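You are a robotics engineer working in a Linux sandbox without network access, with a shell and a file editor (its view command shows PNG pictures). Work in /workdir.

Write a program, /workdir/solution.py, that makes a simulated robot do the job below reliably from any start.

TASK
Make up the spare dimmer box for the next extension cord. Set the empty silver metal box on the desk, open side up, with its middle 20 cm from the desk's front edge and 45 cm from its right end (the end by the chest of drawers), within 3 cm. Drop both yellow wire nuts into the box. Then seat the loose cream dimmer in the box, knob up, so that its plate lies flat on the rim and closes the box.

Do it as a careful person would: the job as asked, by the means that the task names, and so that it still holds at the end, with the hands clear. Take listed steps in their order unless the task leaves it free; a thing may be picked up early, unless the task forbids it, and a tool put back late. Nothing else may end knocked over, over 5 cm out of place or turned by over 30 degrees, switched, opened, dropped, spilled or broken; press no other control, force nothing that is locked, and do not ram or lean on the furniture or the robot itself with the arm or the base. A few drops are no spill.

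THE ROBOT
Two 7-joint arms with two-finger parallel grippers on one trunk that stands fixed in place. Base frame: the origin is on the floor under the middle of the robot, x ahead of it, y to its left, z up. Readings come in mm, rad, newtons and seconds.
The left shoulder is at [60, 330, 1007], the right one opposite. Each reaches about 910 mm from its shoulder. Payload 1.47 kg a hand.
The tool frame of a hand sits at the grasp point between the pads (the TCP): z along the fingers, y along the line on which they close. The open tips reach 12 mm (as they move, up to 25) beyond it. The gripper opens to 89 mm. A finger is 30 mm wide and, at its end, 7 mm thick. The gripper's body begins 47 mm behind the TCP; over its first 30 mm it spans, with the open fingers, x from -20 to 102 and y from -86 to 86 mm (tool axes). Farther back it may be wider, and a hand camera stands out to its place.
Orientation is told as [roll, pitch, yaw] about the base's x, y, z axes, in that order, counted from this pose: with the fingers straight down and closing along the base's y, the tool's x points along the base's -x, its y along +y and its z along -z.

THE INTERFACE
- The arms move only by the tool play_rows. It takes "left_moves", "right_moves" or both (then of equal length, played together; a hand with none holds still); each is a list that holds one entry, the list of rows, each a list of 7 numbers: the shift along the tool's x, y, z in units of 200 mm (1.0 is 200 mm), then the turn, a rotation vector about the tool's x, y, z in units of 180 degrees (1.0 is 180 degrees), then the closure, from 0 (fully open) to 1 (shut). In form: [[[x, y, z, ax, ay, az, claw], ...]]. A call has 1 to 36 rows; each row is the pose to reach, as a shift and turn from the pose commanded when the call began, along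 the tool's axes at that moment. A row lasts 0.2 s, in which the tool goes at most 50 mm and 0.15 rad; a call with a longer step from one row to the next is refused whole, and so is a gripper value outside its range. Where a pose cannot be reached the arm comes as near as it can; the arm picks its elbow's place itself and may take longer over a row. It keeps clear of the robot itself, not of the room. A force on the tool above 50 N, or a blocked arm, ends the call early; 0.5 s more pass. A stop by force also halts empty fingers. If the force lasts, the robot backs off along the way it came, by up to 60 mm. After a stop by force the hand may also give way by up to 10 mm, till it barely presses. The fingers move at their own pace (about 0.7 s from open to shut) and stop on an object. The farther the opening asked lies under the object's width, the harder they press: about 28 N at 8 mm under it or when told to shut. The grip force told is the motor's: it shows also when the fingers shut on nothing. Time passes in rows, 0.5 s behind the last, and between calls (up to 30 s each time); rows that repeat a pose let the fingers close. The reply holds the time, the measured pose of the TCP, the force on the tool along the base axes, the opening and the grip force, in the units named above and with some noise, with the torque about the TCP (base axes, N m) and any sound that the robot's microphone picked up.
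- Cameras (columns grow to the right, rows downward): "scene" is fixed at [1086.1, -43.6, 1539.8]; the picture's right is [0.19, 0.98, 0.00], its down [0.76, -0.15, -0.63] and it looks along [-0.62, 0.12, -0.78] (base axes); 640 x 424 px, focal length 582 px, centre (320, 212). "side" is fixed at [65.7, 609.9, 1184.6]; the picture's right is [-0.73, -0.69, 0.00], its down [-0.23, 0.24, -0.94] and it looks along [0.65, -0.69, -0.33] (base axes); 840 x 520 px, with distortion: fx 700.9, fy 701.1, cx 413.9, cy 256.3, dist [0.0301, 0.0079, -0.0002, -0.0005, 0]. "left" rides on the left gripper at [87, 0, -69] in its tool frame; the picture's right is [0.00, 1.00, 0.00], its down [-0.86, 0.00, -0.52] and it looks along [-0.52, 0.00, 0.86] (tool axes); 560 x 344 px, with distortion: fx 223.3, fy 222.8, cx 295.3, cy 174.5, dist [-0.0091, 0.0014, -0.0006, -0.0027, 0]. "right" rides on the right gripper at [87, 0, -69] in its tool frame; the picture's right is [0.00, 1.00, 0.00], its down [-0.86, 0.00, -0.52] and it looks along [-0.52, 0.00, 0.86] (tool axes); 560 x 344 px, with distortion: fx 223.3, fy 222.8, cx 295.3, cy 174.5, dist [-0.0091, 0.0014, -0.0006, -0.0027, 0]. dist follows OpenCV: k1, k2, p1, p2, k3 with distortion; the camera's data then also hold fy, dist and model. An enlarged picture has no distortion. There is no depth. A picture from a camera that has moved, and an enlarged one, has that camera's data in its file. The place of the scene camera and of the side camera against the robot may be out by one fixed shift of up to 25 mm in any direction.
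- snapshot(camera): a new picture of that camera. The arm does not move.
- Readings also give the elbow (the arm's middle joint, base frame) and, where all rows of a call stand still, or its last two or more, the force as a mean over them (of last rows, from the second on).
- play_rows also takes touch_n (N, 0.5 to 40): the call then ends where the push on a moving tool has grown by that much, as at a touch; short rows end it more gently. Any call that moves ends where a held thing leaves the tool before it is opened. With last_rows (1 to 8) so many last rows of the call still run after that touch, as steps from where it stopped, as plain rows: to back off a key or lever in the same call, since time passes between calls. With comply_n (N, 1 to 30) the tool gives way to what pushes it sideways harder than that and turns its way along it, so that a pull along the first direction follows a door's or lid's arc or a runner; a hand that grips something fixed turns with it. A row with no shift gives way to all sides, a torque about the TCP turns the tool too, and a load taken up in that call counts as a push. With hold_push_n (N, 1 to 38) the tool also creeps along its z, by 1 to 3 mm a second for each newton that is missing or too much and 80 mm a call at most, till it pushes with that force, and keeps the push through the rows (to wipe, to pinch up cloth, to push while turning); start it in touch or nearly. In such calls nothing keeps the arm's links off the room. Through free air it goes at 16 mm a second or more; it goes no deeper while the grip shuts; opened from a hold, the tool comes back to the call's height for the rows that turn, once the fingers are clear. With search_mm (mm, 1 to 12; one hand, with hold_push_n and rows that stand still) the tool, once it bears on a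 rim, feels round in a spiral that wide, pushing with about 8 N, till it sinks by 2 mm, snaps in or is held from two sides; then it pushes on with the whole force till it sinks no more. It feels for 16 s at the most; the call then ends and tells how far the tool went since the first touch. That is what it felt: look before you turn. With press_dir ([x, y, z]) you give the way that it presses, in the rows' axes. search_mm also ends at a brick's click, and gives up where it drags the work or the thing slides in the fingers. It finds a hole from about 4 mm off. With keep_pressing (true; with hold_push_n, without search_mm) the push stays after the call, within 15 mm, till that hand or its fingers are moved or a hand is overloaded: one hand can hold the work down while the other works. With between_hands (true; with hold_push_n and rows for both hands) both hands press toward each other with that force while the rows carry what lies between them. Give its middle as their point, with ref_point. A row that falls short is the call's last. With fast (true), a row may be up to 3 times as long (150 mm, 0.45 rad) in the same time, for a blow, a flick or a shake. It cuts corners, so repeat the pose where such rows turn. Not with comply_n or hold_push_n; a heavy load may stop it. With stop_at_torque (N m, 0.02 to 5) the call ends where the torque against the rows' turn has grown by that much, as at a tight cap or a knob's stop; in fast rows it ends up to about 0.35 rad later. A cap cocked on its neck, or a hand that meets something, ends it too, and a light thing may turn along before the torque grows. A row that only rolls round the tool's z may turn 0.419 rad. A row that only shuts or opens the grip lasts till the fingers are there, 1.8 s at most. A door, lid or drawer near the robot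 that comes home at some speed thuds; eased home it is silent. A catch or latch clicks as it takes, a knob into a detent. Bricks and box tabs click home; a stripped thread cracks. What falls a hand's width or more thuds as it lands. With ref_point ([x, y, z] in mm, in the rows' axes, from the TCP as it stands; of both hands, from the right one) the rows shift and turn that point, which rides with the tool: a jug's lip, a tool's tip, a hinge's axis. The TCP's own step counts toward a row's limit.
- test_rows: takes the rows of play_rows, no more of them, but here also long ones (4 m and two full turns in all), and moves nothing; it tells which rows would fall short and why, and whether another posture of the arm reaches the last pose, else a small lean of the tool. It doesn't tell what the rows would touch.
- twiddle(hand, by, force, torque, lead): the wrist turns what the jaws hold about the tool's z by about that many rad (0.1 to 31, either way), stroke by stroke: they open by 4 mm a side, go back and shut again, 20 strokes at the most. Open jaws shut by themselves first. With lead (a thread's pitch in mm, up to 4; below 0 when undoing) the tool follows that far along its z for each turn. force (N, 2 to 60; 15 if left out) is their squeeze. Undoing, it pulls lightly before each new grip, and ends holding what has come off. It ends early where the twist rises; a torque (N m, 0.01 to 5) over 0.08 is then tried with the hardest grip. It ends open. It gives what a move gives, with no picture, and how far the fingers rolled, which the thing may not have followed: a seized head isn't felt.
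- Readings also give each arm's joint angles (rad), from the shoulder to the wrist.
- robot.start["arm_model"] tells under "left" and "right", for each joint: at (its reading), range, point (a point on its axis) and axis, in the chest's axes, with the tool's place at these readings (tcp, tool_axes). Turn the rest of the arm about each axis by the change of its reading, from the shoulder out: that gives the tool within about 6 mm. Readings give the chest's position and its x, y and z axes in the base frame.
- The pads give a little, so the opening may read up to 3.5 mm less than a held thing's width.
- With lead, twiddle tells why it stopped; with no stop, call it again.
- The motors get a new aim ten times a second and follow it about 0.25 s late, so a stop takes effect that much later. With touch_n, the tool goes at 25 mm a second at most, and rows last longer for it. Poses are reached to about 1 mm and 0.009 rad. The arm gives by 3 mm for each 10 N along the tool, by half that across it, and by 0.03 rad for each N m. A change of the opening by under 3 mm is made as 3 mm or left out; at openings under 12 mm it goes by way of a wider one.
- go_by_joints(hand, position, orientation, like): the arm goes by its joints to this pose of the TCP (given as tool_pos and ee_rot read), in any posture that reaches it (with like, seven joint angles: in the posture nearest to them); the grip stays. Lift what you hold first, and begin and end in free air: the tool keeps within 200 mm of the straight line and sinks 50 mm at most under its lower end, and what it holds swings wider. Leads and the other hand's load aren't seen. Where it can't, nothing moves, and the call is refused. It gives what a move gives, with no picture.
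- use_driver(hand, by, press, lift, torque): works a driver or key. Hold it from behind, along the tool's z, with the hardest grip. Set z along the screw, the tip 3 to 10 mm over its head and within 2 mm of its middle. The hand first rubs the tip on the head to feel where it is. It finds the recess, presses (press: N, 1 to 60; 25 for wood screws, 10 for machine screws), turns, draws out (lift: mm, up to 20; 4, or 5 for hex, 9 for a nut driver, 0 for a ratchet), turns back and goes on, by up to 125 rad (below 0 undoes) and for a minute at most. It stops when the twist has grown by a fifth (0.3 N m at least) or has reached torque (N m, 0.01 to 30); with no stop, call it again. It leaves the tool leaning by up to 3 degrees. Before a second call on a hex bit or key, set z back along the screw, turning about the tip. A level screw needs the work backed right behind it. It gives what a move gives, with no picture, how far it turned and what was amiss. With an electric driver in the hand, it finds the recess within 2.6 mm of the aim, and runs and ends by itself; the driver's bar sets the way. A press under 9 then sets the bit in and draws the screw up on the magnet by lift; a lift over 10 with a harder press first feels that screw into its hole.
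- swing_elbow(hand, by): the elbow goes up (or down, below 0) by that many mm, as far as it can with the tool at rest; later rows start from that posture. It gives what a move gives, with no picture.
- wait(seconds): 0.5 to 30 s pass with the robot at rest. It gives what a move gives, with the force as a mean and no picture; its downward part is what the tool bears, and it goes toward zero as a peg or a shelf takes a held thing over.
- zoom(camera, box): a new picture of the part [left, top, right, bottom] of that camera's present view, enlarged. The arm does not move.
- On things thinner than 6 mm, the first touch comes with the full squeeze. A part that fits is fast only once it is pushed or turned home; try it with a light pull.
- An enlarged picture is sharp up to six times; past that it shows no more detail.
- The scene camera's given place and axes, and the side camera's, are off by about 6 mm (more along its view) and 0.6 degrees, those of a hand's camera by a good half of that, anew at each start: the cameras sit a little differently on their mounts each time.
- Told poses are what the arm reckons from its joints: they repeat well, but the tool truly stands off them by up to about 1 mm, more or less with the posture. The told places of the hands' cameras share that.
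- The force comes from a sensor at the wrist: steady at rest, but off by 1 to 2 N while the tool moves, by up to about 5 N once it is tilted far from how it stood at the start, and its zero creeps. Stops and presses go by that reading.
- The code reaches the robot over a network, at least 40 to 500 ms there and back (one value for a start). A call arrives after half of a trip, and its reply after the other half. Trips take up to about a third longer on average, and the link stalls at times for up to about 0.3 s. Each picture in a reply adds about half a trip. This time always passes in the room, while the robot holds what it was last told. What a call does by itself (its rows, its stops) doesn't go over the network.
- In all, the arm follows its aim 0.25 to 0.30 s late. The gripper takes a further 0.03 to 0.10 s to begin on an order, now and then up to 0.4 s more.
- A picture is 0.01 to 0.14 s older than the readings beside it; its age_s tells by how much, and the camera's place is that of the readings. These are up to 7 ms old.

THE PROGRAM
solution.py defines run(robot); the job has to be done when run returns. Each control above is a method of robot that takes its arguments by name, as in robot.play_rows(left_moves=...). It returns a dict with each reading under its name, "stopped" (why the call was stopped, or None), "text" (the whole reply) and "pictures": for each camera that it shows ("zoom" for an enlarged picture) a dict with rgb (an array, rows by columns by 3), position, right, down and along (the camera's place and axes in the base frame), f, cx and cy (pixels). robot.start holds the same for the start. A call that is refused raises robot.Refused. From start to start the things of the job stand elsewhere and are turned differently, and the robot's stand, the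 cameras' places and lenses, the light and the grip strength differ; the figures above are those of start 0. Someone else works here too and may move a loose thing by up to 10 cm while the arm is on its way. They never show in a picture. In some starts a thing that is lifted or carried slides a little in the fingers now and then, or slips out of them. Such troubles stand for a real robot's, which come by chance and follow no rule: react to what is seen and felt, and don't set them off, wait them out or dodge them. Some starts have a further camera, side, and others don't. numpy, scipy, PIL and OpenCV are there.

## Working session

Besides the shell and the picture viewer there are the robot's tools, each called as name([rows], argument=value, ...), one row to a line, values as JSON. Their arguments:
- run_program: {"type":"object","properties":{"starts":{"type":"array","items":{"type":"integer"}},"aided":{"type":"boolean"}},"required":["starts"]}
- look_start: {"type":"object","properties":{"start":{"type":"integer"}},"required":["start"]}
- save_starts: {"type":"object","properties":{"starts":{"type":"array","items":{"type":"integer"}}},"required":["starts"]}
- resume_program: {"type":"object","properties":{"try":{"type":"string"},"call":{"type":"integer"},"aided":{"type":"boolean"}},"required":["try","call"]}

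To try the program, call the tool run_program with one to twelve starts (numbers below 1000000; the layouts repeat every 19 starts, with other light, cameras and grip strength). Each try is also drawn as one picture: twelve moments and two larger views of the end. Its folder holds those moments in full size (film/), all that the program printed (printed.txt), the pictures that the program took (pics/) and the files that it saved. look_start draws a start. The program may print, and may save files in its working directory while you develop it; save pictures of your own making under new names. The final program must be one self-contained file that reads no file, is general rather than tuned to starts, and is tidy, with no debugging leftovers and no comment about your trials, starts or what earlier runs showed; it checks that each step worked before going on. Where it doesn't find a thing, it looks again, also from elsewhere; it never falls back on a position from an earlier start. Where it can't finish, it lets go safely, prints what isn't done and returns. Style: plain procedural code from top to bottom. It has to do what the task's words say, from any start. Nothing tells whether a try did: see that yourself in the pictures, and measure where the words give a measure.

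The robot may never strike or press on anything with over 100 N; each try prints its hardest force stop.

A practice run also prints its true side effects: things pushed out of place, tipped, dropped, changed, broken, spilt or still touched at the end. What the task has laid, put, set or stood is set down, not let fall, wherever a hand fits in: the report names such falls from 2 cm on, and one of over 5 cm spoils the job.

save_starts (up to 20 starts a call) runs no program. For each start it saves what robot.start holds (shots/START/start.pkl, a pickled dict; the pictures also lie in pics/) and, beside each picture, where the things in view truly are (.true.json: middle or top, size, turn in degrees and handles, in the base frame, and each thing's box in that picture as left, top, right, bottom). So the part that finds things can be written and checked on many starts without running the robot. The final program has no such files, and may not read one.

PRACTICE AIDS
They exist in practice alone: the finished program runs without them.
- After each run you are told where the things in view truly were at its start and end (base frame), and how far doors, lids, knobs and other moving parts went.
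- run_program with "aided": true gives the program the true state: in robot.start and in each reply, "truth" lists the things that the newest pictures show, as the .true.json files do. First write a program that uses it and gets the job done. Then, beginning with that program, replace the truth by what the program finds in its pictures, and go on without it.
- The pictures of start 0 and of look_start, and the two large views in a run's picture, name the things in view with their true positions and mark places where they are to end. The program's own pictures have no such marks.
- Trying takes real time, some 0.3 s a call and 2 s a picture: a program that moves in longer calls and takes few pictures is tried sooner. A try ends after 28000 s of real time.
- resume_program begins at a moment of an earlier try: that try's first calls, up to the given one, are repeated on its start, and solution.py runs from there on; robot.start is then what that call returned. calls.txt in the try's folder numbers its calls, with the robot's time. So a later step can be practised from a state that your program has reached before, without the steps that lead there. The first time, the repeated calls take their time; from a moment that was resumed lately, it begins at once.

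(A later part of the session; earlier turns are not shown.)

View /workdir/pics/m.png

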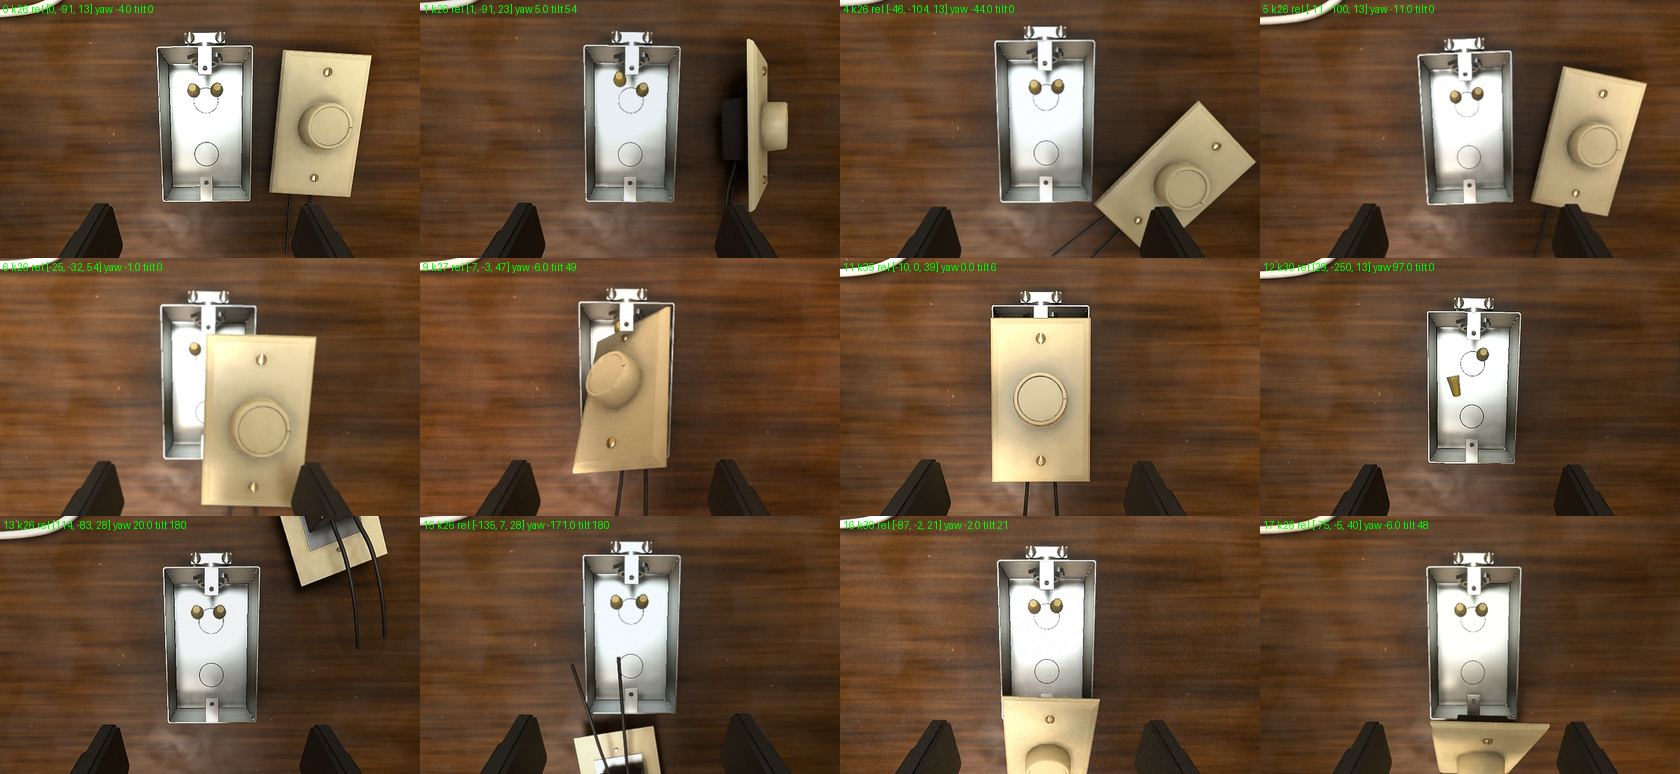

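```bash
cd /workdir && cat dev/core.py
```

```text
"""Make up the spare dimmer box: place the box, drop in both wire nuts, seat the dimmer.

Lengths are in mm and angles in rad, in the base frame. A frame is a pair (point, axes):
  desk    at its front right corner, x away from the robot, y along the front edge
  box     in the middle of its rim, x toward the cable clamp
  dimmer  in the middle of its plate's outline, x away from its two leads
Everything is found with the two hand cameras.
"""
from itertools import combinations, product

import cv2
import numpy as np
from scipy.ndimage import gaussian_filter1d
from scipy.optimize import least_squares
from scipy.spatial.transform import Rotation as Rot
from scipy.stats import siegelslopes

DESK = 760.0
RIM = DESK + 41
BOX = np.array([56.5, 34.0])       # half the length and width of the rim
PLATE = np.array([57.0, 34.5])     # half the length and width of the dimmer's plate
PLATE_ON_DESK = DESK + 23
PLATE_OVER_RIM = 2.0
LEAD_ROOT = np.array([-23.0, 0.0, -16.0])
GOAL = [196.0, 450.0, RIM - DESK]  # of the rim's middle; the clamp adds length at the far end
WOOD = np.array([1.61, 1.0, 0.57])  # the desk's red, green and blue, to which pictures are balanced
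OPEN = 89.0
FINGERS_DOWN = np.diag([1.0, -1.0, -1.0])

# The way that curls the stiff leads into the box, so that the plate doesn't pinch them:
# where their root goes along the box and above its rim, and the plate's tilt in degrees.
TUCK = [(15, 106, 55), (15, 64, 55), (-45, 64, 55), (-60, 59, 55), (-50, 39, 55),
        (-40, 23, 50), (-32, 14, 35), (-26, 7, 20), (-23, 4, 0)]

STEPS = ['set the box in its place', 'drop both wire nuts into the box', 'seat the dimmer']


class GiveUp(Exception):
    """The job can't be finished."""


# ---------------------------------------------------------------- Frames

def level(xy, z, yaw=0.0):
    return np.array([xy[0], xy[1], z], float), Rot.from_euler('z', yaw).as_matrix()


def shifted(frame, by):
    return frame[0] + frame[1] @ by, frame[1]


def raised(frame, height):
    return frame[0] + [0, 0, height], frame[1]


def turned(frame, yaw=0.0, tilt=0.0, roll=0.0):
    return frame[0], frame[1] @ Rot.from_euler('xyz', [roll, -tilt, yaw]).as_matrix()


def nudged(frame, by):
    """The frame after a small shift and turn; the turn is given as mm on a 50 mm lever."""
    return frame[0] + frame[1] @ by[:3], frame[1] @ Rot.from_rotvec(by[3:] / 50).as_matrix()


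def riding(frame, thing, target):
    """Where a frame that is fixed to a thing ends when the thing goes to the target."""
    turn = target[1] @ thing[1].T
    return target[0] + turn @ (frame[0] - thing[0]), turn @ frame[1]


def local(frame, points):
    return (points - frame[0]) @ frame[1]


def yaw_of(frame):
    return np.arctan2(frame[1][1, 0], frame[1][0, 0])


def wrapped(angle):
    return (angle + np.pi) % (2 * np.pi) - np.pi


def apart(a, b):
    return np.hypot(a[0] - b[0], a[1] - b[1])


def grid(frame, xs, ys):
    x, y = np.meshgrid(xs, ys, indexing='ij')
    return frame[0] + np.dstack([x, y]) @ frame[1][:, :2].T


def outside(frame, half, points):
    """How far the points lie outside a rectangle; negative within it."""
    return (np.abs(local(frame, points)[..., :2]) - half).max(-1)


def on_desk(desk, points, margin=0.0):
    """Which points lie over the part of the desk that the arms can work on."""
    return outside(shifted(desk, [190, 565, 0]), [190, 565], points) < -margin


# ---------------------------------------------------------------- Moving an arm

def tool(arm):
    reply, name = arm['reply'], arm['name']
    axes = Rot.from_euler('xyz', reply[name + '_ee_rot']).as_matrix() @ np.diag([-1.0, 1.0, -1.0])
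    return np.array(reply[name + '_tool_pos'], float), axes


def holding(arm):
    return arm['reply'][arm['name'] + '_opening'] > arm['gap'] + 4


def tool_on(frame, depth):
    """The tool frame that points down the frame's z, with the TCP so far past its point."""
    return shifted((frame[0], frame[1] @ FINGERS_DOWN), [0, 0, depth])


def reachable(arm, frame):
    wrist = shifted(frame, [0, 0, -247])[0]
    return np.linalg.norm(wrist - [60, 330 * arm['side'], 1007]) < 706


def coordinates(arm, frame):
    """A tool frame as point, roll, pitch and yaw, the yaw unwound into the last joint's range."""
    last_joint = arm['reply'][arm['name'] + '_joint angles'][6]
    middle = wrapped(yaw_of(tool(arm)) - arm['side'] * last_joint)
    roll, pitch, yaw = Rot.from_matrix(frame[1] @ FINGERS_DOWN).as_euler('xyz')
    return np.r_[frame[0], roll, pitch, middle + wrapped(yaw - middle)]


def move(arm, *frames, gap=None, step=40.0, **options):
    """Take the tool through the frames and the fingers to the gap. True if the tool arrived."""
    if gap is not None:
        arm['gap'] = gap
    stops = [coordinates(arm, frame) for frame in (tool(arm), *frames)]
    path = []
    for a, b in zip(stops, stops[1:]):
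        d = np.abs(b - a)
        count = max(1, np.linalg.norm(d[:3]) / step, np.hypot(d[3] + d[5], d[4]) / 0.125)
        path.extend(np.linspace(a, b, int(np.ceil(count)) + 1)[1:])
    path.append(stops[-1])
    for part in np.array_split(path, np.ceil(len(path) / 24)):
        point, axes = tool(arm)
        turns = Rot.from_matrix(axes.T @ Rot.from_euler('xyz', part[:, 3:]).as_matrix() @ FINGERS_DOWN)
        closure = np.full(len(part), 1 - arm['gap'] / OPEN)
        rows = np.c_[(part[:, :3] - point) @ axes / 200, turns.as_rotvec() / np.pi, closure]
        arm['reply'] = arm['robot'].play_rows(**{arm['name'] + '_moves': [rows.tolist()]}, **options)
        missed = np.abs(coordinates(arm, tool(arm)) - part[-1])
        if arm['reply']['stopped'] or missed[:3].max() > 6 or np.abs(wrapped(missed[3:])).max() > 0.06:
            return False
    return True


def hover(arm, xy, height, yaw=0.0, tilt=0.4, gap=OPEN):
    """Put the hand's camera straight above a place on the desk."""
    frame = tool_on(turned(level(xy, DESK + height), yaw, tilt), 0)
    return move(arm, shifted(frame, [-87, 0, 69]), gap=gap)


def park(arm):
    if tool(arm)[0][2] < DESK + 330 or arm['side'] * tool(arm)[0][1] < 270:
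        hover(arm, [500, 300 * arm['side']], 460, tilt=0.5)


def arm_for(arms, y):
    """The arm on this side of the desk, with the other one out of its way."""
    arm, other = arms if y > 0 else arms[::-1]
    park(other)
    return arm


def let_go(arm, gap=OPEN):
    move(arm, gap=gap)
    move(arm, raised(tool(arm), 55), step=25)


def set_down(arm, height, gap=OPEN):
    """Lower what the hand holds till it stands, about so far down, and leave it there."""
    if holding(arm):
        move(arm, raised(tool(arm), -height - 4), step=3, touch_n=4)
    let_go(arm, gap)


# ---------------------------------------------------------------- Pictures

def as_view(picture):
    axes = np.c_[picture['right'], picture['down'], picture['along']]
    return {'rgb': picture['rgb'].astype(np.float32), 'f': picture['f'],
            'camera': (np.array(picture['position'], float), axes),
            'centre': np.array([picture['cx'], picture['cy']]) - 0.5}


def corrected(view, mount, gain=1):
    return dict(view, camera=nudged(view['camera'], mount), rgb=view['rgb'] * np.float32(gain))


def project(view, points):
    seen = local(view['camera'], points)
    return seen[..., :2] / np.maximum(seen[..., 2:], 1) * view['f'] + view['centre']


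def unproject(view, pixels, z):
    point, axes = view['camera']
    rays = np.c_[(pixels - view['centre']) / view['f'], np.ones(len(pixels))] @ axes.T
    return point + rays * (z - point[2]) / rays[:, 2:]


def sample(view, points):
    pixels = project(view, points).astype(np.float32)
    return cv2.remap(view['rgb'], pixels[..., 0], pixels[..., 1], cv2.INTER_LINEAR)


def look(arm, point=None, radius=None):
    """A new view from the hand's camera: all of it, or enlarged to the radius round a point."""
    size = np.array(arm['lens']['rgb'].shape[1::-1])
    middle = half = size / 2
    if point is not None:
        lens = dict(arm['lens'], camera=riding(arm['lens']['camera'], arm['lens tool'], tool(arm)))
        half = half * min(1, lens['f'] * radius / local(lens['camera'], point)[2] / half[1])
        middle = np.clip(project(lens, point), half, size - half)
    corners = np.rint(np.r_[middle - half, middle + half]).astype(int).tolist()
    picture = arm['robot'].zoom(camera=arm['name'], box=corners)['pictures']['zoom']
    return corrected(as_view(picture), arm['mount'], arm['gain'])


def blurred(image, sigma):
    return cv2.GaussianBlur(image, (0, 0), sigma)


def ramp(value, zero, one):
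    return np.clip((value - zero) / (one - zero), 0, 1)


def yellowness(rgb):
    r, g, b = np.moveaxis(rgb, -1, 0)
    return (g - 0.45 * r - 0.55 * b) / (g + 20) * (r > g)


def is_wood(rgb):
    return ramp(yellowness(rgb), 0.02, -0.01) * ramp(rgb[..., 0] - rgb[..., 2], 15, 30)


def is_steel(rgb):
    r, _, b = np.moveaxis(rgb, -1, 0)
    return ramp(b / (r + 4), 0.62, 0.82)


def is_cream(rgb):
    r, g, b = np.moveaxis(rgb, -1, 0)
    tint = b / (g + 1)
    return ramp(g / (r + 4), 0.72, 0.8) * ramp(g, 50, 90) * ramp(tint, 0.96, 0.88) * ramp(tint, 0.4, 0.55)


def steel_light(rgb):
    return rgb[..., 2]


def cream_light(rgb):
    r, g, b = np.moveaxis(rgb, -1, 0)
    return np.maximum(0, np.minimum(3.3 * (g - b), 4.1 * (g - 0.62 * r)))


# ---------------------------------------------------------------- Cameras and desk

def grain_matches(views, area, reach):
    """Spots of wood grain that two views share: (view, view, pixels, pixels, weights)."""
    flats = [sample(view, area) for view in views]
    woods = [cv2.erode(is_wood(blurred(flat, 2)), np.ones((11, 11))) > 0 for flat in flats]
    lights = [np.log(flat[..., 0] + 10) for flat in flats]
    grains = [blurred(light, 1.2) - blurred(light, 5) for light in lights]
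    matches = []
    for i, j in combinations(range(len(views)), 2):
        found = []
        for r, c in product(range(45, area.shape[0] - 45, 25), range(55, area.shape[1] - 55, 35)):
            patch = np.s_[r - 22:r + 23, c - 32:c + 33]
            if np.mean(woods[i][patch] & woods[j][patch]) < 0.97:
                continue
            around = grains[j][r - 22 - reach:r + 23 + reach, c - 32 - reach:c + 33 + reach]
            score = cv2.matchTemplate(around, grains[i][patch], cv2.TM_CCOEFF_NORMED)
            u, v = np.unravel_index(score.argmax(), score.shape)
            if score[u, v] < 0.6 or min(u, v) == 0 or max(u, v) == 2 * reach:
                continue
            top = score[u - 1:u + 2, v - 1:v + 2].astype(float)
            cross = (top[0, 2] + top[2, 0] - top[0, 0] - top[2, 2]) / 4
            bend = np.array([[top[:, 1] @ [-1, 2, -1], cross], [cross, top[1] @ [-1, 2, -1]]])
            if np.linalg.eigvalsh(bend)[0] > 1e-4:
                du, dv = np.linalg.solve(2 * bend, [top[2, 1] - top[0, 1], top[1, 2] - top[1, 0]])
                there = area[r, c] + [u + du - reach, v + dv - reach, 0]
                found.append((area[r, c], there, 8 * np.linalg.cholesky(bend).T))
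        if found:
            here, there, weights = map(np.array, zip(*found))
            matches.append((i, j, project(views[i], here), project(views[j], there), weights))
    return matches


def grain_misfit(unknowns, views, matches):
    """Residuals for a correction of the camera's mount, followed by the arm's error in each view."""
    mount, errors = unknowns[:6], unknowns[6:].reshape(-1, 3)
    views = [dict(view, camera=shifted(nudged(view['camera'], mount), error))
             for view, error in zip(views, errors)]
    misfit = [mount / [2, 2, 5, 0.2, 0.2, 0.2], errors.ravel() / 0.7]
    for i, j, here, there, weights in matches:
        between = unproject(views[i], here, DESK) - unproject(views[j], there, DESK)
        misfit.append((weights @ between[:, :2, None]).ravel())
    return np.concatenate(misfit)


def calibrate(arm):
    """Find the camera's colour cast and how it sits on its mount. Returns a view from high up."""
    y = 50 + 230 * arm['side']
    way = np.sign(coordinates(arm, tool(arm))[5])
    views = []
    for x, yaw, tilt in ((520, 2.6, 0.0), (620, 1.3, 0.3), (560, 0.0, 0.5)):
        hover(arm, [x, y], 270, way * yaw, tilt)
        views.append(look(arm))
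    park(arm)
    views.append(look(arm))
    area = grid(level([400, y - 300], DESK), np.arange(400), np.arange(600))
    colours = blurred(sample(views[-1], area[130:300]), 3).reshape(-1, 3) + 1
    glare = colours[:, 2] / colours[:, 0]
    wood = np.median(colours[glare <= np.median(glare)], axis=0)
    arm['gain'] = WOOD * wood[1] / wood
    unknowns = np.zeros(6 + 3 * len(views))
    for reach in (18, 5):
        matches = grain_matches([corrected(view, unknowns[:6], arm['gain']) for view in views], area, reach)
        unknowns = least_squares(grain_misfit, unknowns, args=(views, matches), loss='soft_l1', f_scale=1.5).x
    arm['mount'] = unknowns[:6]
    return corrected(views[-1], arm['mount'], arm['gain'])


def wood_starts(view, lines):
    """The point on each line, a row of points, at which its first stretch of wood begins."""
    total = np.cumsum(is_wood(blurred(sample(view, lines), 0.8)) > 0.35, axis=1)
    stretch = total[:, 10:] - total[:, :-10] == 10
    return lines[np.arange(len(lines)), stretch.argmax(1)][stretch.any(1) & ~stretch[:, 0]]


def desk_in(view):
    """The desk's frame, or None if the view doesn't show its front edge and right end."""
    lines = grid(level([0, 0], DESK), np.arange(300, 660, 2), np.arange(-380, 160, 6))
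    front = wood_starts(view, lines.transpose(1, 0, 2))
    if len(front) < 30:
        return None
    slope, x = siegelslopes(front[:, 0], front[:, 1])
    edge = level([x, 0], DESK, -np.arctan(slope))
    end = local(edge, wood_starts(view, grid(edge, np.arange(10, 130, 4), np.arange(-720, -220, 2))))[:, 1]
    if np.sum(np.abs(local(edge, front)[:, 0]) < 4) < 30 or len(end) < 12:
        return None
    if np.mean(np.abs(end - np.median(end)) < 5) < 0.6:
        return None
    return shifted(edge, [0, np.median(end), 0])


def find_desk(arm, view):
    desk = desk_in(view)
    for xy in ([440, -330], [540, -230], [400, -250]):
        if desk is None:
            hover(arm, xy, 440, tilt=0.5)
            desk = desk_in(look(arm))
    if desk is None:
        raise GiveUp("the desk's edges were not found")
    return desk


# ---------------------------------------------------------------- Measuring rectangles

def spot(view, desk, colour, half, z, middle, span):
    """The rough frame of a rectangle of this colour and size near the middle, or None."""
    area = grid(level(middle, z), np.arange(-span[0], span[0], 2), np.arange(-span[1], span[1], 2))
    mask = colour(blurred(sample(view, area), 0.7)) * on_desk(desk, area)
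    around = grid(level([0, 0], 0), np.arange(-80, 81, 2), np.arange(-80, 81, 2))
    best, frame = 0.42, None
    for yaw in np.radians(np.arange(-90, 90, 3)):
        out = outside(level([0, 0], 0, yaw), half, around)
< truncated lines 377-574 >
..., desk, is_cream, PLATE, place[2], place, (150, 180))
        if dimmer is None:
            return None
        if apart(dimmer[0], place) < 20:
            exact = fit_plate(view, dimmer)
            if exact is None or exact[1][2, 2] > np.cos(0.06):
                exact = fit_plate(view, dimmer, may_tilt=False) or exact
            return exact and (exact, view)
        place = dimmer[0]
    return None


def find_dimmer(arms, desk):
    for view in surveys(arms, desk, -1):
        dimmer = spot(view, desk, is_cream, PLATE, PLATE_ON_DESK, view['camera'][0], (330, 450))
        if dimmer:
            arm = arm_for(arms, dimmer[0][1])
            found = inspect_dimmer(arm, desk, dimmer[0])
            if found:
                return arm, away_from_leads(*found)
    raise GiveUp('no loose dimmer was found lying knob up')


# ---------------------------------------------------------------- Gripping and carrying

def approach(arm, thing, depth, leans):
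    """Open the hand above the thing in the first (yaw, tilt, roll) within reach. Returns that grip or None."""
    grips = [tool_on(turned(thing, *lean), depth) for lean in leans]
    for grip in [grip for grip in grips if reachable(arm, raised(grip, 55))][:3]:
        if move(arm, raised(grip, 55), gap=OPEN):
            return grip
    return None


def close_on(arm, grip):
    """Go down round the box or the plate and squeeze it. True if it is held."""
    move(arm, grip, gap=82, step=5, touch_n=5)
    if np.linalg.norm(tool(arm)[0] - grip[0]) < 7:
        move(arm, gap=55)
        if 63 < arm['reply'][arm['name'] + '_opening'] < 74:
            return True
    let_go(arm)
    return False


def carry(arm, end, lift):
    """Lift what the hand holds and set it down with the tool at the end frame."""
    above = raised(end, lift)
    move(arm, raised(tool(arm), max(0, above[0][2] - tool(arm)[0][2])), above, step=22)
    set_down(arm, tool(arm)[0][2] - end[0][2])


# ---------------------------------------------------------------- The box

def in_place(box, goal):
    return apart(box[0], goal[0]) < 10 and abs(wrapped(yaw_of(box) - yaw_of(goal))) < 0.12


def move_box(arm, box, goal):
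    leans = [(0, tilt, roll) for roll in (0, 0.15, -0.15) for tilt in (0.22, 0.35, 0.1, 0, -0.12)]
    grip = approach(arm, box, 10, leans)
    now = grip and fit_box(look(arm), box)
    if now and close_on(arm, riding(grip, box, now)):
        carry(arm, riding(grip, box, goal), 32)
        return goal[0]
    return box[0]


# ---------------------------------------------------------------- The wire nuts

def fingertips_on(frame, tilt):
    return tool_on(turned(frame, 0, tilt), -25.5)


def nut_grip(arm, desk, box, nut, lying, view):
    """The grip on a nut that is within reach and leaves the fingers most room."""
    near = grid(level(nut[0], PLATE_ON_DESK), np.arange(-48, 49, 3), np.arange(-48, 49, 3))
    plate = cv2.erode(is_cream(sample(view, near)), np.ones((3, 3))) > 0.5
    taken = (plate & on_desk(desk, near, 6)) | (outside(shifted(box, [8, 0, 0]), BOX + [8, 0], near) < 0)
    for other, width, _ in yellow_blobs(view, 0.115):
        if width > 5 and apart(other[0], nut[0]) > 8:
            taken |= outside(other, [3, 3], near) < 0
    yaws = [yaw_of(nut), wrapped(yaw_of(nut) + np.pi)] if lying else np.linspace(-2.4, 2.4, 17)
    tilts = (0.03, 0.25, 0.4) if lying else (0.25, 0.4, 0.55)
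    choices = []
    for yaw, aside, tilt in product(yaws, (0, 8, -8), tilts):
        height = 15 * np.sin(tilt) + (-2 if lying else 3.5)
        tips = shifted(level(nut[0], DESK + height, yaw), [aside, 0, 0])
        room = outside(shifted(tips, [-5, 0, 0]), [21, 32], near[taken]).min(initial=5)
        grip = fingertips_on(tips, tilt)
        cost = abs(yaw) + abs(aside) / 4 + 8 * tilt - room + 100 * (not reachable(arm, raised(grip, 45)))
        choices.append((cost, grip))
    return min(choices, key=lambda choice: choice[0])[1]


def pick_nut(arm, nut, lying, grip):
    """True once the fingers hold the nut."""
    if not move(arm, raised(grip, 45)) or nut_near(look(arm, nut[0], 40), nut[0], 6) is None:
        return False
    move(arm, raised(grip, 8), step=5, touch_n=4)
    move(arm, grip, step=2, touch_n=3)
    if tool(arm)[0][2] < grip[0][2] + 5:
        if arm['reply']['stopped']:
            move(arm, raised(tool(arm), 1))
        move(arm, gap=0)
        if holding(arm):
            return True
    let_go(arm, 32)
    return False


def free_place_in(box, view):
    """A place for a nut in the box that is clear of the other nut and of the dimmer's body."""
    others = [frame[0] for frame, width, _ in yellow_blobs(view, 0.06)
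              if 6 < width < 20 and outside(box, BOX, frame[0]) < 0]
    places = [shifted(box, [30, y, -28]) for y in (9.5, -9.5)]
    return max(places, key=lambda place: min([apart(place[0], other) for other in others], default=0))


def drop_nut(arm, box, place):
    """Carry the nut into the box and let it go just above the floor; put it back if the box has gone."""
    start = tool(arm)
    move(arm, raised(start, 45), fingertips_on(shifted(box, [-5, 0, 21]), 0.45), step=28)
    now = fit_box(look(arm), box, beyond=5)
    if not holding(arm):
        return
    if now is None:
        move(arm, raised(start, 45), step=28)
        set_down(arm, 45, 32)
        return
    release = fingertips_on(riding(place, box, now), 0.45)
    above = shifted(release, [0, 0, -52])
    move(arm, above)
    move(arm, release, step=5, touch_n=4)
    move(arm, gap=15)
    move(arm, above, step=20)


def both_nuts_show(arm, box):
    """Look into the box from its sides too, in case a tab hides a nut."""
    for aside in ([0, 25, 0], [0, -25, 0], [-30, 0, 0], [30, 0, 0]):
        hover(arm, shifted(box, aside)[0], 190)
        if nuts_in_box(look(arm, box[0], 80), box) >= 2:
            return True
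    return False


# ---------------------------------------------------------------- The dimmer

def pick_dimmer(arm, dimmer, grip):
    """Grip the plate across its width. Returns where it was just then, or None if it isn't held."""
    now = fit_plate(look(arm), dimmer, may_tilt=False)
    return now if now and close_on(arm, riding(grip, dimmer, now)) else None


def bring_nearer(arm, dimmer):
    """Shift and turn a dimmer that the hand can't take the right way round where it lies."""
    leans = [(yaw, tilt, roll) for roll in (0, 0.15, -0.15) for yaw in (np.pi, 0) for tilt in (0.22, 0.35, 0)]
    grip = approach(arm, dimmer, -10, leans)
    if grip is None:
        raise GiveUp('the dimmer is out of reach')
    if pick_dimmer(arm, dimmer, grip):
        shoulder = np.array([60, 330 * arm['side'], 0])
        place = shoulder + (dimmer[0] - shoulder) * min(1, 630 / apart(dimmer[0], shoulder))
        carry(arm, riding(grip, dimmer, level(place, PLATE_ON_DESK, 0.75 * yaw_of(dimmer))), 35)


def tuck_frames(box):
    return [shifted(turned(shifted(box, [x, 0, z]), 0, np.radians(tilt)), -LEAD_ROOT) for x, z, tilt in TUCK]


def held_plate(arm, hold):
    """Measure the plate in the hand, where it may have slid. A hold is (tool frame, dimmer frame)."""
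    view = look(arm)
    expected = riding(hold[1], hold[0], tool(arm))
    return tool(arm), fit_plate(view, expected) or expected


def slide_home(arm, hold, box):
    """Slide the plate to and fro under a light push till its screws sink into the holes of the box's tabs."""
    height = local(box, hold[1][0])[2]
    for way, aside in ((1, 0), (-1, 0.8), (1, -0.8)):
        ends = [riding(*hold, shifted(box, [x * way, aside, height])) for x in (-2, 2)]
        move(arm, *ends, step=0.4, hold_push_n=3)
        if tool(arm)[0][2] < hold[0][0][2] - 1.3:
            return


def lower_onto_rim(arm, hold, box):
    """Lower the plate onto the box and slide it home. A finger that lands on the rim is tried a little aside."""
    for aside in (0, 0.7, -0.7, 1.4, -1.4, 0):
        hold = held_plate(arm, hold)
        height = local(box, hold[1][0])[2]
        if not holding(arm):
            break
        if height < PLATE_OVER_RIM + 4.5:
            slide_home(arm, hold, box)
            break
        move(arm, riding(*hold, shifted(box, [-2, aside, min(height + 3, 20)])), step=5, touch_n=6)
        move(arm, riding(*hold, shifted(box, [-2, aside, 0])), step=1.5, touch_n=4)
    let_go(arm)


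def put_dimmer_in(arm, hold, box):
    """Carry the dimmer over, curl its leads into the box and set it on the rim; put it back if the box has gone."""
    start = hold[0]
    beside = shifted(box, [-10, 110 * np.sign(local(box, hold[1][0])[1]), 24])
    move(arm, raised(start, 42), riding(*hold, beside), step=22)
    hold = held_plate(arm, hold)
    if holding(arm):
        move(arm, riding(*hold, raised(beside, 12)), riding(*hold, shifted(box, [-35, 0, 36])), step=22)
    now = fit_box(look(arm), box, beyond=30)
    if holding(arm) and now is None:
        move(arm, raised(start, 54), step=22)
        set_down(arm, 54)
    elif holding(arm) and move(arm, *[riding(*hold, frame) for frame in tuck_frames(now)], step=12):
        lower_onto_rim(arm, hold, now)
    else:
        set_down(arm, 120)


def leads_stick_out(view, bare, box):
    """Whether something dark lies round the box that its bare view doesn't show."""
    area = grid(raised(box, -25), np.arange(-88, 64, 0.5), np.arange(-60, 60, 0.5))
    ring = (outside(box, BOX * 1.2, area) > 4) & (sample(bare, area)[..., 0] > 45)
    change = np.log(blurred(sample(view, area)[..., 0] + 8, 1.5) / blurred(sample(bare, area)[..., 0] + 8, 1.5))
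    thin_and_dark = cv2.morphologyEx(change, cv2.MORPH_BLACKHAT, np.ones((13, 13))) > 0.3
    return np.sum(thin_and_dark & ring) / 4 > 20


def press_home(arm, dimmer, box):
    """Slide a plate that lies on the box into its seat, with a fingertip on either side of the knob."""
    dimmer = level(dimmer[0], dimmer[0][2], yaw_of(dimmer))
    press = fingertips_on(shifted(dimmer, [12, 0, 0]), 0.22)
    move(arm, raised(press, 45), gap=50)
    move(arm, press, step=3, touch_n=3)
    if tool(arm)[0][2] < press[0][2] + 9:
        slide_home(arm, (tool(arm), dimmer), box)
    move(arm, raised(tool(arm), 40), step=20)


def settle_dimmer(arm, box, bare):
    """Check the plate from above and press it home where it is a little off. True once it closes the box."""
    for presses_left, allowed_gap in ((2, 1.1), (1, 1.6), (0, 3)):
        hover(arm, box[0], 210)
        view = look(arm, box[0], 92)
        dimmer = fit_plate(view, raised(box, PLATE_OVER_RIM))
        if dimmer is None or leads_stick_out(view, bare, box):
            return False
        now = box[0] + clamp_in(view, box)[1] - clamp_in(bare, box)[1], box[1]
        corners = local(raised(now, PLATE_OVER_RIM), grid(dimmer, *np.outer(PLATE, [-1, 1])))
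        off, gaps = np.abs(np.abs(corners[..., :2]) - PLATE), corners[..., 2]
        if off.max() < 2.5 and gaps.mean() < allowed_gap and gaps.max() < allowed_gap + 2:
            return True
        if presses_left:
            press_home(arm, dimmer, now)
    return False


def take_dimmer_off(arm, desk, box, place):
    """If the dimmer lies on the box, draw its leads out and set it back on the desk at the place."""
    for _ in range(3):
        found = inspect_dimmer(arm, desk, raised(box, 10)[0])
        if found is None or found[0][0][2] < PLATE_ON_DESK + 5:
            return
        dimmer = max(found[0], turned(found[0], np.pi), key=lambda way: way[1][:, 0] @ box[1][:, 0])
        grip = approach(arm, dimmer, -10, [(0, tilt, 0) for tilt in (0.22, 0.35, 0.5, 0.65)])
        if grip and pick_dimmer(arm, dimmer, grip):
            way = [riding(grip, dimmer, frame) for frame in tuck_frames(box)[4::-1]]
            if move(arm, raised(tool(arm), 20), *way, step=12):
                move(arm, riding(grip, dimmer, shifted(box, [-35, 0, 45])), step=22)
            if holding(arm):
                carry(arm, riding(grip, dimmer, level(place, PLATE_ON_DESK)), 45)
            else:
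                let_go(arm)


def seat_dimmer(arms, desk, box):
    """One go at seating the dimmer. Returns the arm that was used and whether the box is closed."""
    arm, dimmer = find_dimmer(arms, desk)
    found = inspect_box(arm, desk, box[0])
    if found is None:
        return arm, False
    _, box, bare = found
    grip = approach(arm, dimmer, -7, [(0, 0.22, 0), (0, 0.35, 0)])
    if grip is None:
        bring_nearer(arm, dimmer)
        return arm, False
    dimmer = pick_dimmer(arm, dimmer, grip)
    if dimmer is None:
        return arm, False
    put_dimmer_in(arm, (tool(arm), dimmer), box)
    if settle_dimmer(arm, box, bare):
        return arm, True
    take_dimmer_off(arm, desk, box, dimmer[0])
    return arm, False


# ---------------------------------------------------------------- The job

def make_up_box(arms, todo):
    """Look into the box, do the first step that isn't done, and so on. Keeps the to-do list up to date."""
    left, right = arms
    desk = find_desk(right, calibrate(right))
    calibrate(left)
    goal = shifted(desk, GOAL)
    arm, place, nuts_picked = left, None, 0
    for _ in range(24):
        arm, box, view = find_box(arms, desk, arm, place)
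        place = box[0]
        if not in_place(box, goal):
            todo[:] = STEPS
            place = move_box(arm, box, goal)
            continue
        if min(nuts_picked, nuts_in_box(view, box)) < 2:
            todo[:] = STEPS[1:]
            found = find_loose_nut(arms, desk, arm['side'], box)
            if found:
                arm, nut, lying, nut_view = found
                if pick_nut(arm, nut, lying, nut_grip(arm, desk, box, nut, lying, nut_view)):
                    nuts_picked += 1
                    drop_nut(arm, box, free_place_in(box, view))
                continue
            if not both_nuts_show(arm_for(arms, place[1]), box):
                raise GiveUp('a wire nut is missing')
        todo[:] = STEPS[2:]
        arm, closed = seat_dimmer(arms, desk, box)
        if closed:
            todo.clear()
            return
    raise GiveUp('too many attempts failed')


def withdraw(arm):
    """Set down whatever the hand still holds and take it clear of the desk."""
    if holding(arm) or tool(arm)[0][2] < DESK + 90:
        set_down(arm, tool(arm)[0][2] - DESK - 25, min(OPEN, arm['gap'] + 32))
    park(arm)


def run(robot):
    arms = []
    for name, side in (('left', 1), ('right', -1)):
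        arm = {'robot': robot, 'name': name, 'side': side, 'reply': robot.start, 'gap': OPEN,
               'mount': np.zeros(6), 'gain': 1, 'lens': as_view(robot.start['pictures'][name])}
        arm['lens tool'] = tool(arm)
        arms.append(arm)
    todo = list(STEPS)
    try:
        make_up_box(arms, todo)
        print('Done: the box is in its place, with both wire nuts in it and the dimmer seated.')
    except (GiveUp, robot.Refused) as reason:
        print(f"Stopped, as {reason}. Not done: {'; '.join(todo)}.")
    for arm in arms:
        withdraw(arm)
```

```bash
cd /workdir && cat dev/hooks.py dev/f1.py dev/ed.py lg.sh dev/view.py dev/res.py dev/cal.py dev/fin.py dev/ev.py dev/layouts.py; ls runs | tail -40
```

```text
# ======================= dev hooks
import pickle as _pk, functools as _ft, sys as _sys, time as _time, traceback as _tb
np.set_printoptions(suppress=True, linewidth=220, precision=2)
_OUT = open('log.txt', 'w'); _LOG = []; _ARMS = {}
def _pr(*a): print(*a, file=_OUT, flush=True)
def _f(x):
    if isinstance(x, tuple) and len(x) == 2 and isinstance(x[1], np.ndarray) and x[1].shape == (3, 3):
        return f"<{x[0].round(1)} {np.degrees(Rot.from_matrix(x[1]).as_euler('xyz')).round(1)}>"
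    if isinstance(x, dict): return x.get('name', 'view')
    if isinstance(x, (tuple, list)): return '(' + ', '.join(map(_f, x)) + ')'
    if isinstance(x, (float, np.floating)): return f'{x:.2f}'
    return str(x)
def _wrap(name):
    f = globals()[name]
    def g(*a, **k):
        r = f(*a, **k); _pr('  =', name, _f(r)); return r
    globals()[name] = g
for _n in 'desk_in spot fit_edges clamp_in lead_contrast nut_near nuts_in_box close_on pick_nut leads_stick_out settle_dimmer take_dimmer_off bring_nearer both_nuts_show in_place'.split(): _wrap(_n)
_move, _look, _run = move, look, run
def move(arm, *fr, **k):
    ok = _move(arm, *fr, **k); r = arm['reply']; h = arm['name']; _ARMS[h] = arm
    ex = [(x[:25], str(r[x])[:160]) for x in r if x not in arm['robot'].start and 'mean' not in x and 'allow' not in x and 'stopped' not in x]
    _pr(_sys._getframe(1).f_code.co_name, h[0], 'OK' if ok else 'NOT', 't', r['t'], coordinates(arm, tool(arm)), 'e', (tool(arm)[0] - fr[-1][0]).round(1) if fr else '', 'F', r[h + '_force'], r[h + '_ft_torque'] if r['stopped'] else '', 'o', r[h + '_opening'], (r['stopped'] or '')[-70:], ex or '')
    return ok
def look(arm, *a):
    v = _look(arm, *a); tag = _sys._getframe(1).f_code.co_name; T = _Z[0].get('truth') or []
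    _LOG.append(dict(tag=tag, hand=arm['name'], pic=_Z[0]['pictures']['zoom'], mount=arm['mount'], gain=arm['gain'], truth=T, tool=tool(arm)))
    _pr(' LOOK', len(_LOG) - 1, tag, [(t['name'][:3], [int(c) for c in t['centre']], int(t['yaw']), t['tilt']) for t in T if t['name'] in ('galvanized metal box', 'cream dimmer', 'yellow wire nut')])
    return v
_Z = [None]
class _Proxy:
    def __init__(s, r): s._r = r
    def __getattr__(s, n): return getattr(s._r, n)
    def zoom(s, **k):
        _Z[0] = s._r.zoom(**k); return _Z[0]
def run(robot):
    try:
        _run(_Proxy(robot))
    except Exception:
        _pr(_tb.format_exc()); raise
    finally:
        _pr('MOUNT', [(h, a['mount']) for h, a in _ARMS.items()], 'cpu', _time.process_time())
        _pk.dump(_LOG, open('log.pkl', 'wb'))
_F = {0: (-15, -88, 36), 1: (-19, -72, 36), 4: (-22, -58, 36), 5: (-25, -45, 36), 6: (-28, -32, 36), 9: (-31, -18, 36), 11: (-35, 0, 36),
      12: 0, 13: 1, 15: 3, 16: (-90, 0, 36), 17: (-60, 0, 36)}
_put = put_dimmer_in; _N = [0]
def put_dimmer_in(arm, hold, box):
    _N[0] += 1
    if _N[0] > 1: return _put(arm, hold, box)
    f = _F[_layout()]
    way = [shifted(box, [-10, -110, 36])] + ([shifted(box, f)] if isinstance(f, tuple) else [shifted(box, [-35, 0, 36])] + tuck_frames(box)[:f + 1])
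    move(arm, raised(hold[0], 54), *[riding(*hold, w) for w in way], step=18)
    _pr('FAULT', f); let_go(arm)
_seat = seat_dimmer; _M = [0]
def seat_dimmer(*a):
    _M[0] += 1
    if _M[0] > 4: raise GiveUp('dev limit')
    return _seat(*a)
s=open('/workdir/dev/core.py').read()
def rep(a,b):
    global s
    assert s.count(a)==1,(s.count(a),a)
    s=s.replace(a,b)
def repfn(name,new):
    global s
    i=s.index('def '+name+'('); j=s.find('\n\n\n',i)
    s=s[:i]+new.strip('\n')+(s[j:] if j>0 else '\n')
def delfn(name):
    global s
    i=s.index('def '+name+'('); j=s.index('\n\n\n',i)
    s=s[:i]+s[j+3:]
def save(): open('/workdir/dev/core.py','w').write(s)
#!/bin/bash
# compact log view: lg.sh run from to
sed -e 's/ommanded pose now lies on the row.s line, as far along as the tool got/TOUCH/' -e 's/  */ /g' -e "s/'//g" runs/$1/log.txt | grep -v -e '= spot' -e '= clamp_in' -e '^hover . OK' -e '= in_place True' | cat -n | sed -e 's/^ *//' -e 's/\t/ /' | sed -n "${2:-1},${3:-100000}p" | cut -c1-${W:-210}
import pickle,sys,glob
from PIL import Image, ImageDraw
def sheet(items,cols,w,out='pics/m.png'):
    ims=[]
    for name,a in items:
        i=Image.fromarray(a).convert('RGB');i=i.resize((w,int(i.height*w/i.width)),Image.LANCZOS);ImageDraw.Draw(i).text((3,3),name,fill=(0,255,0));ims.append(i)
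    H=max(i.height for i in ims)
    M=Image.new('RGB',(w*min(cols,len(ims)),H*((len(ims)+cols-1)//cols)))
    for k,i in enumerate(ims): M.paste(i,(w*(k%cols),H*(k//cols)))
    M.save(out)
if __name__=='__main__':
    cols,w,tags=int(sys.argv[1]),int(sys.argv[2]),sys.argv[3].split(',')
    it=[]
    for d in sys.argv[4:]:
        for k,e in enumerate(pickle.load(open(d+'/log.pkl','rb'))):
            if tags==['all'] or e['tag'] in tags or str(k) in tags: it.append((f"{d[5:]} {k} {e['tag']}",e['pic']['rgb']))
    sheet(it,cols,w)

def mkarms(robot, mounts, gains, gaps):
    arms = []
    for (name, side), m, g, gap in zip((('left', 1), ('right', -1)), mounts, gains, gaps):
        arm = {'robot': robot, 'name': name, 'side': side, 'reply': robot.wait(seconds=0.5), 'gap': gap,
               'mount': np.array(m), 'gain': np.array(g), 'lens': as_view(robot.snapshot(camera=name)['pictures'][name])}
        arm['lens tool'] = tool(arm)
        arms.append(arm)
    return arms
import pickle,sys,numpy as np
L=pickle.load(open('runs/'+sys.argv[1]+'/log.pkl','rb'))
d={e['hand']:(np.round(e['mount'],3).tolist(),np.round(e['gain'],3).tolist()) for e in L}
print('MOUNTS =',[d['left'][0],d['right'][0]]);print('GAINS =',[d['left'][1],d['right'][1]])
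import pickle,sys
for d in sys.argv[1:]:
    L=pickle.load(open(d+'/log.pkl','rb'))
    print(d[5:],[(t['name'][:3],[int(c) for c in t['centre']],int(t['yaw']),t['tilt'],[int(c) for c in t['foot_top_z']]) for t in L[-1]['truth'] if t['name'] in ('galvanized metal box','cream dimmer','yellow wire nut')],[int(t['pivot'][2]) for t in L[-1]['truth'] if 'plate screw' in t['name']][:2])
import sys,pickle,glob,numpy as np
for d in sys.argv[1:]:
    L=pickle.load(open(d+'/log.pkl','rb')); out=[]
    P=[[(t['name'][:3],np.array(t['centre']),t['yaw'],t['tilt']) for t in e['truth'] if t['name'] in('galvanized metal box','cream dimmer','yellow wire nut')] for e in L]
    for k in range(1,min(len(L),70)):
        if len(P[k])!=4 or len(P[k-1])!=4: continue
        box=P[k][0][1]
        for a,b in zip(P[k-1],P[k]):
            dist=np.linalg.norm(a[1]-b[1])
            inbox=np.linalg.norm((b[1]-box)[:2])<45
            if dist>8 and b[1][2]<790 and not (a[0]!='gal' and inbox and b[3]<30):
                out.append(f"{k}:{L[k-1]['tag']}>{L[k]['tag']} {a[0]} {a[1].astype(int)}>{b[1].astype(int)} y{b[2]:.0f} t{b[3]}")
    print(d[5:],len(L),'\n   '.join(out if len(out)>1 else []))

_LAYOUT = {(682, 225): 0, (570, 327): 1, (700, 213): 2, (563, 323): 3, (640, 383): 4, (761, 431): 5, (705, 344): 6, (715, 261): 7, (655, 365): 8, (657, 190): 9, (696, 219): 10, (619, 401): 11, (743, 233): 12, (722, 193): 13, (682, 276): 14, (560, 126): 15, (736, 269): 16, (600, 311): 17, (680, 352): 18}
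def _layout():
    for e in _LOG:
        for t in e['truth']:
            if t['name'] == 'galvanized metal box':
                return _LAYOUT[min(_LAYOUT, key=lambda k: apart(k, t['centre']))]
010_start2
010_start3
010_start5
010_start6
010_start7
011_start0
012_start0
012_start11
012_start4
012_start8
013_start0
014_start1
014_start2
014_start3
014_start4
014_start5
014_start6
014_start7
014_start8
014_start9
015_start2
016_start2
017_start10
017_start11
017_start12
017_start13
017_start14
017_start8
018_start0
018_start1
018_start11
018_start12
018_start13
018_start15
018_start16
018_start17
018_start4
018_start5
018_start6
018_start9
```

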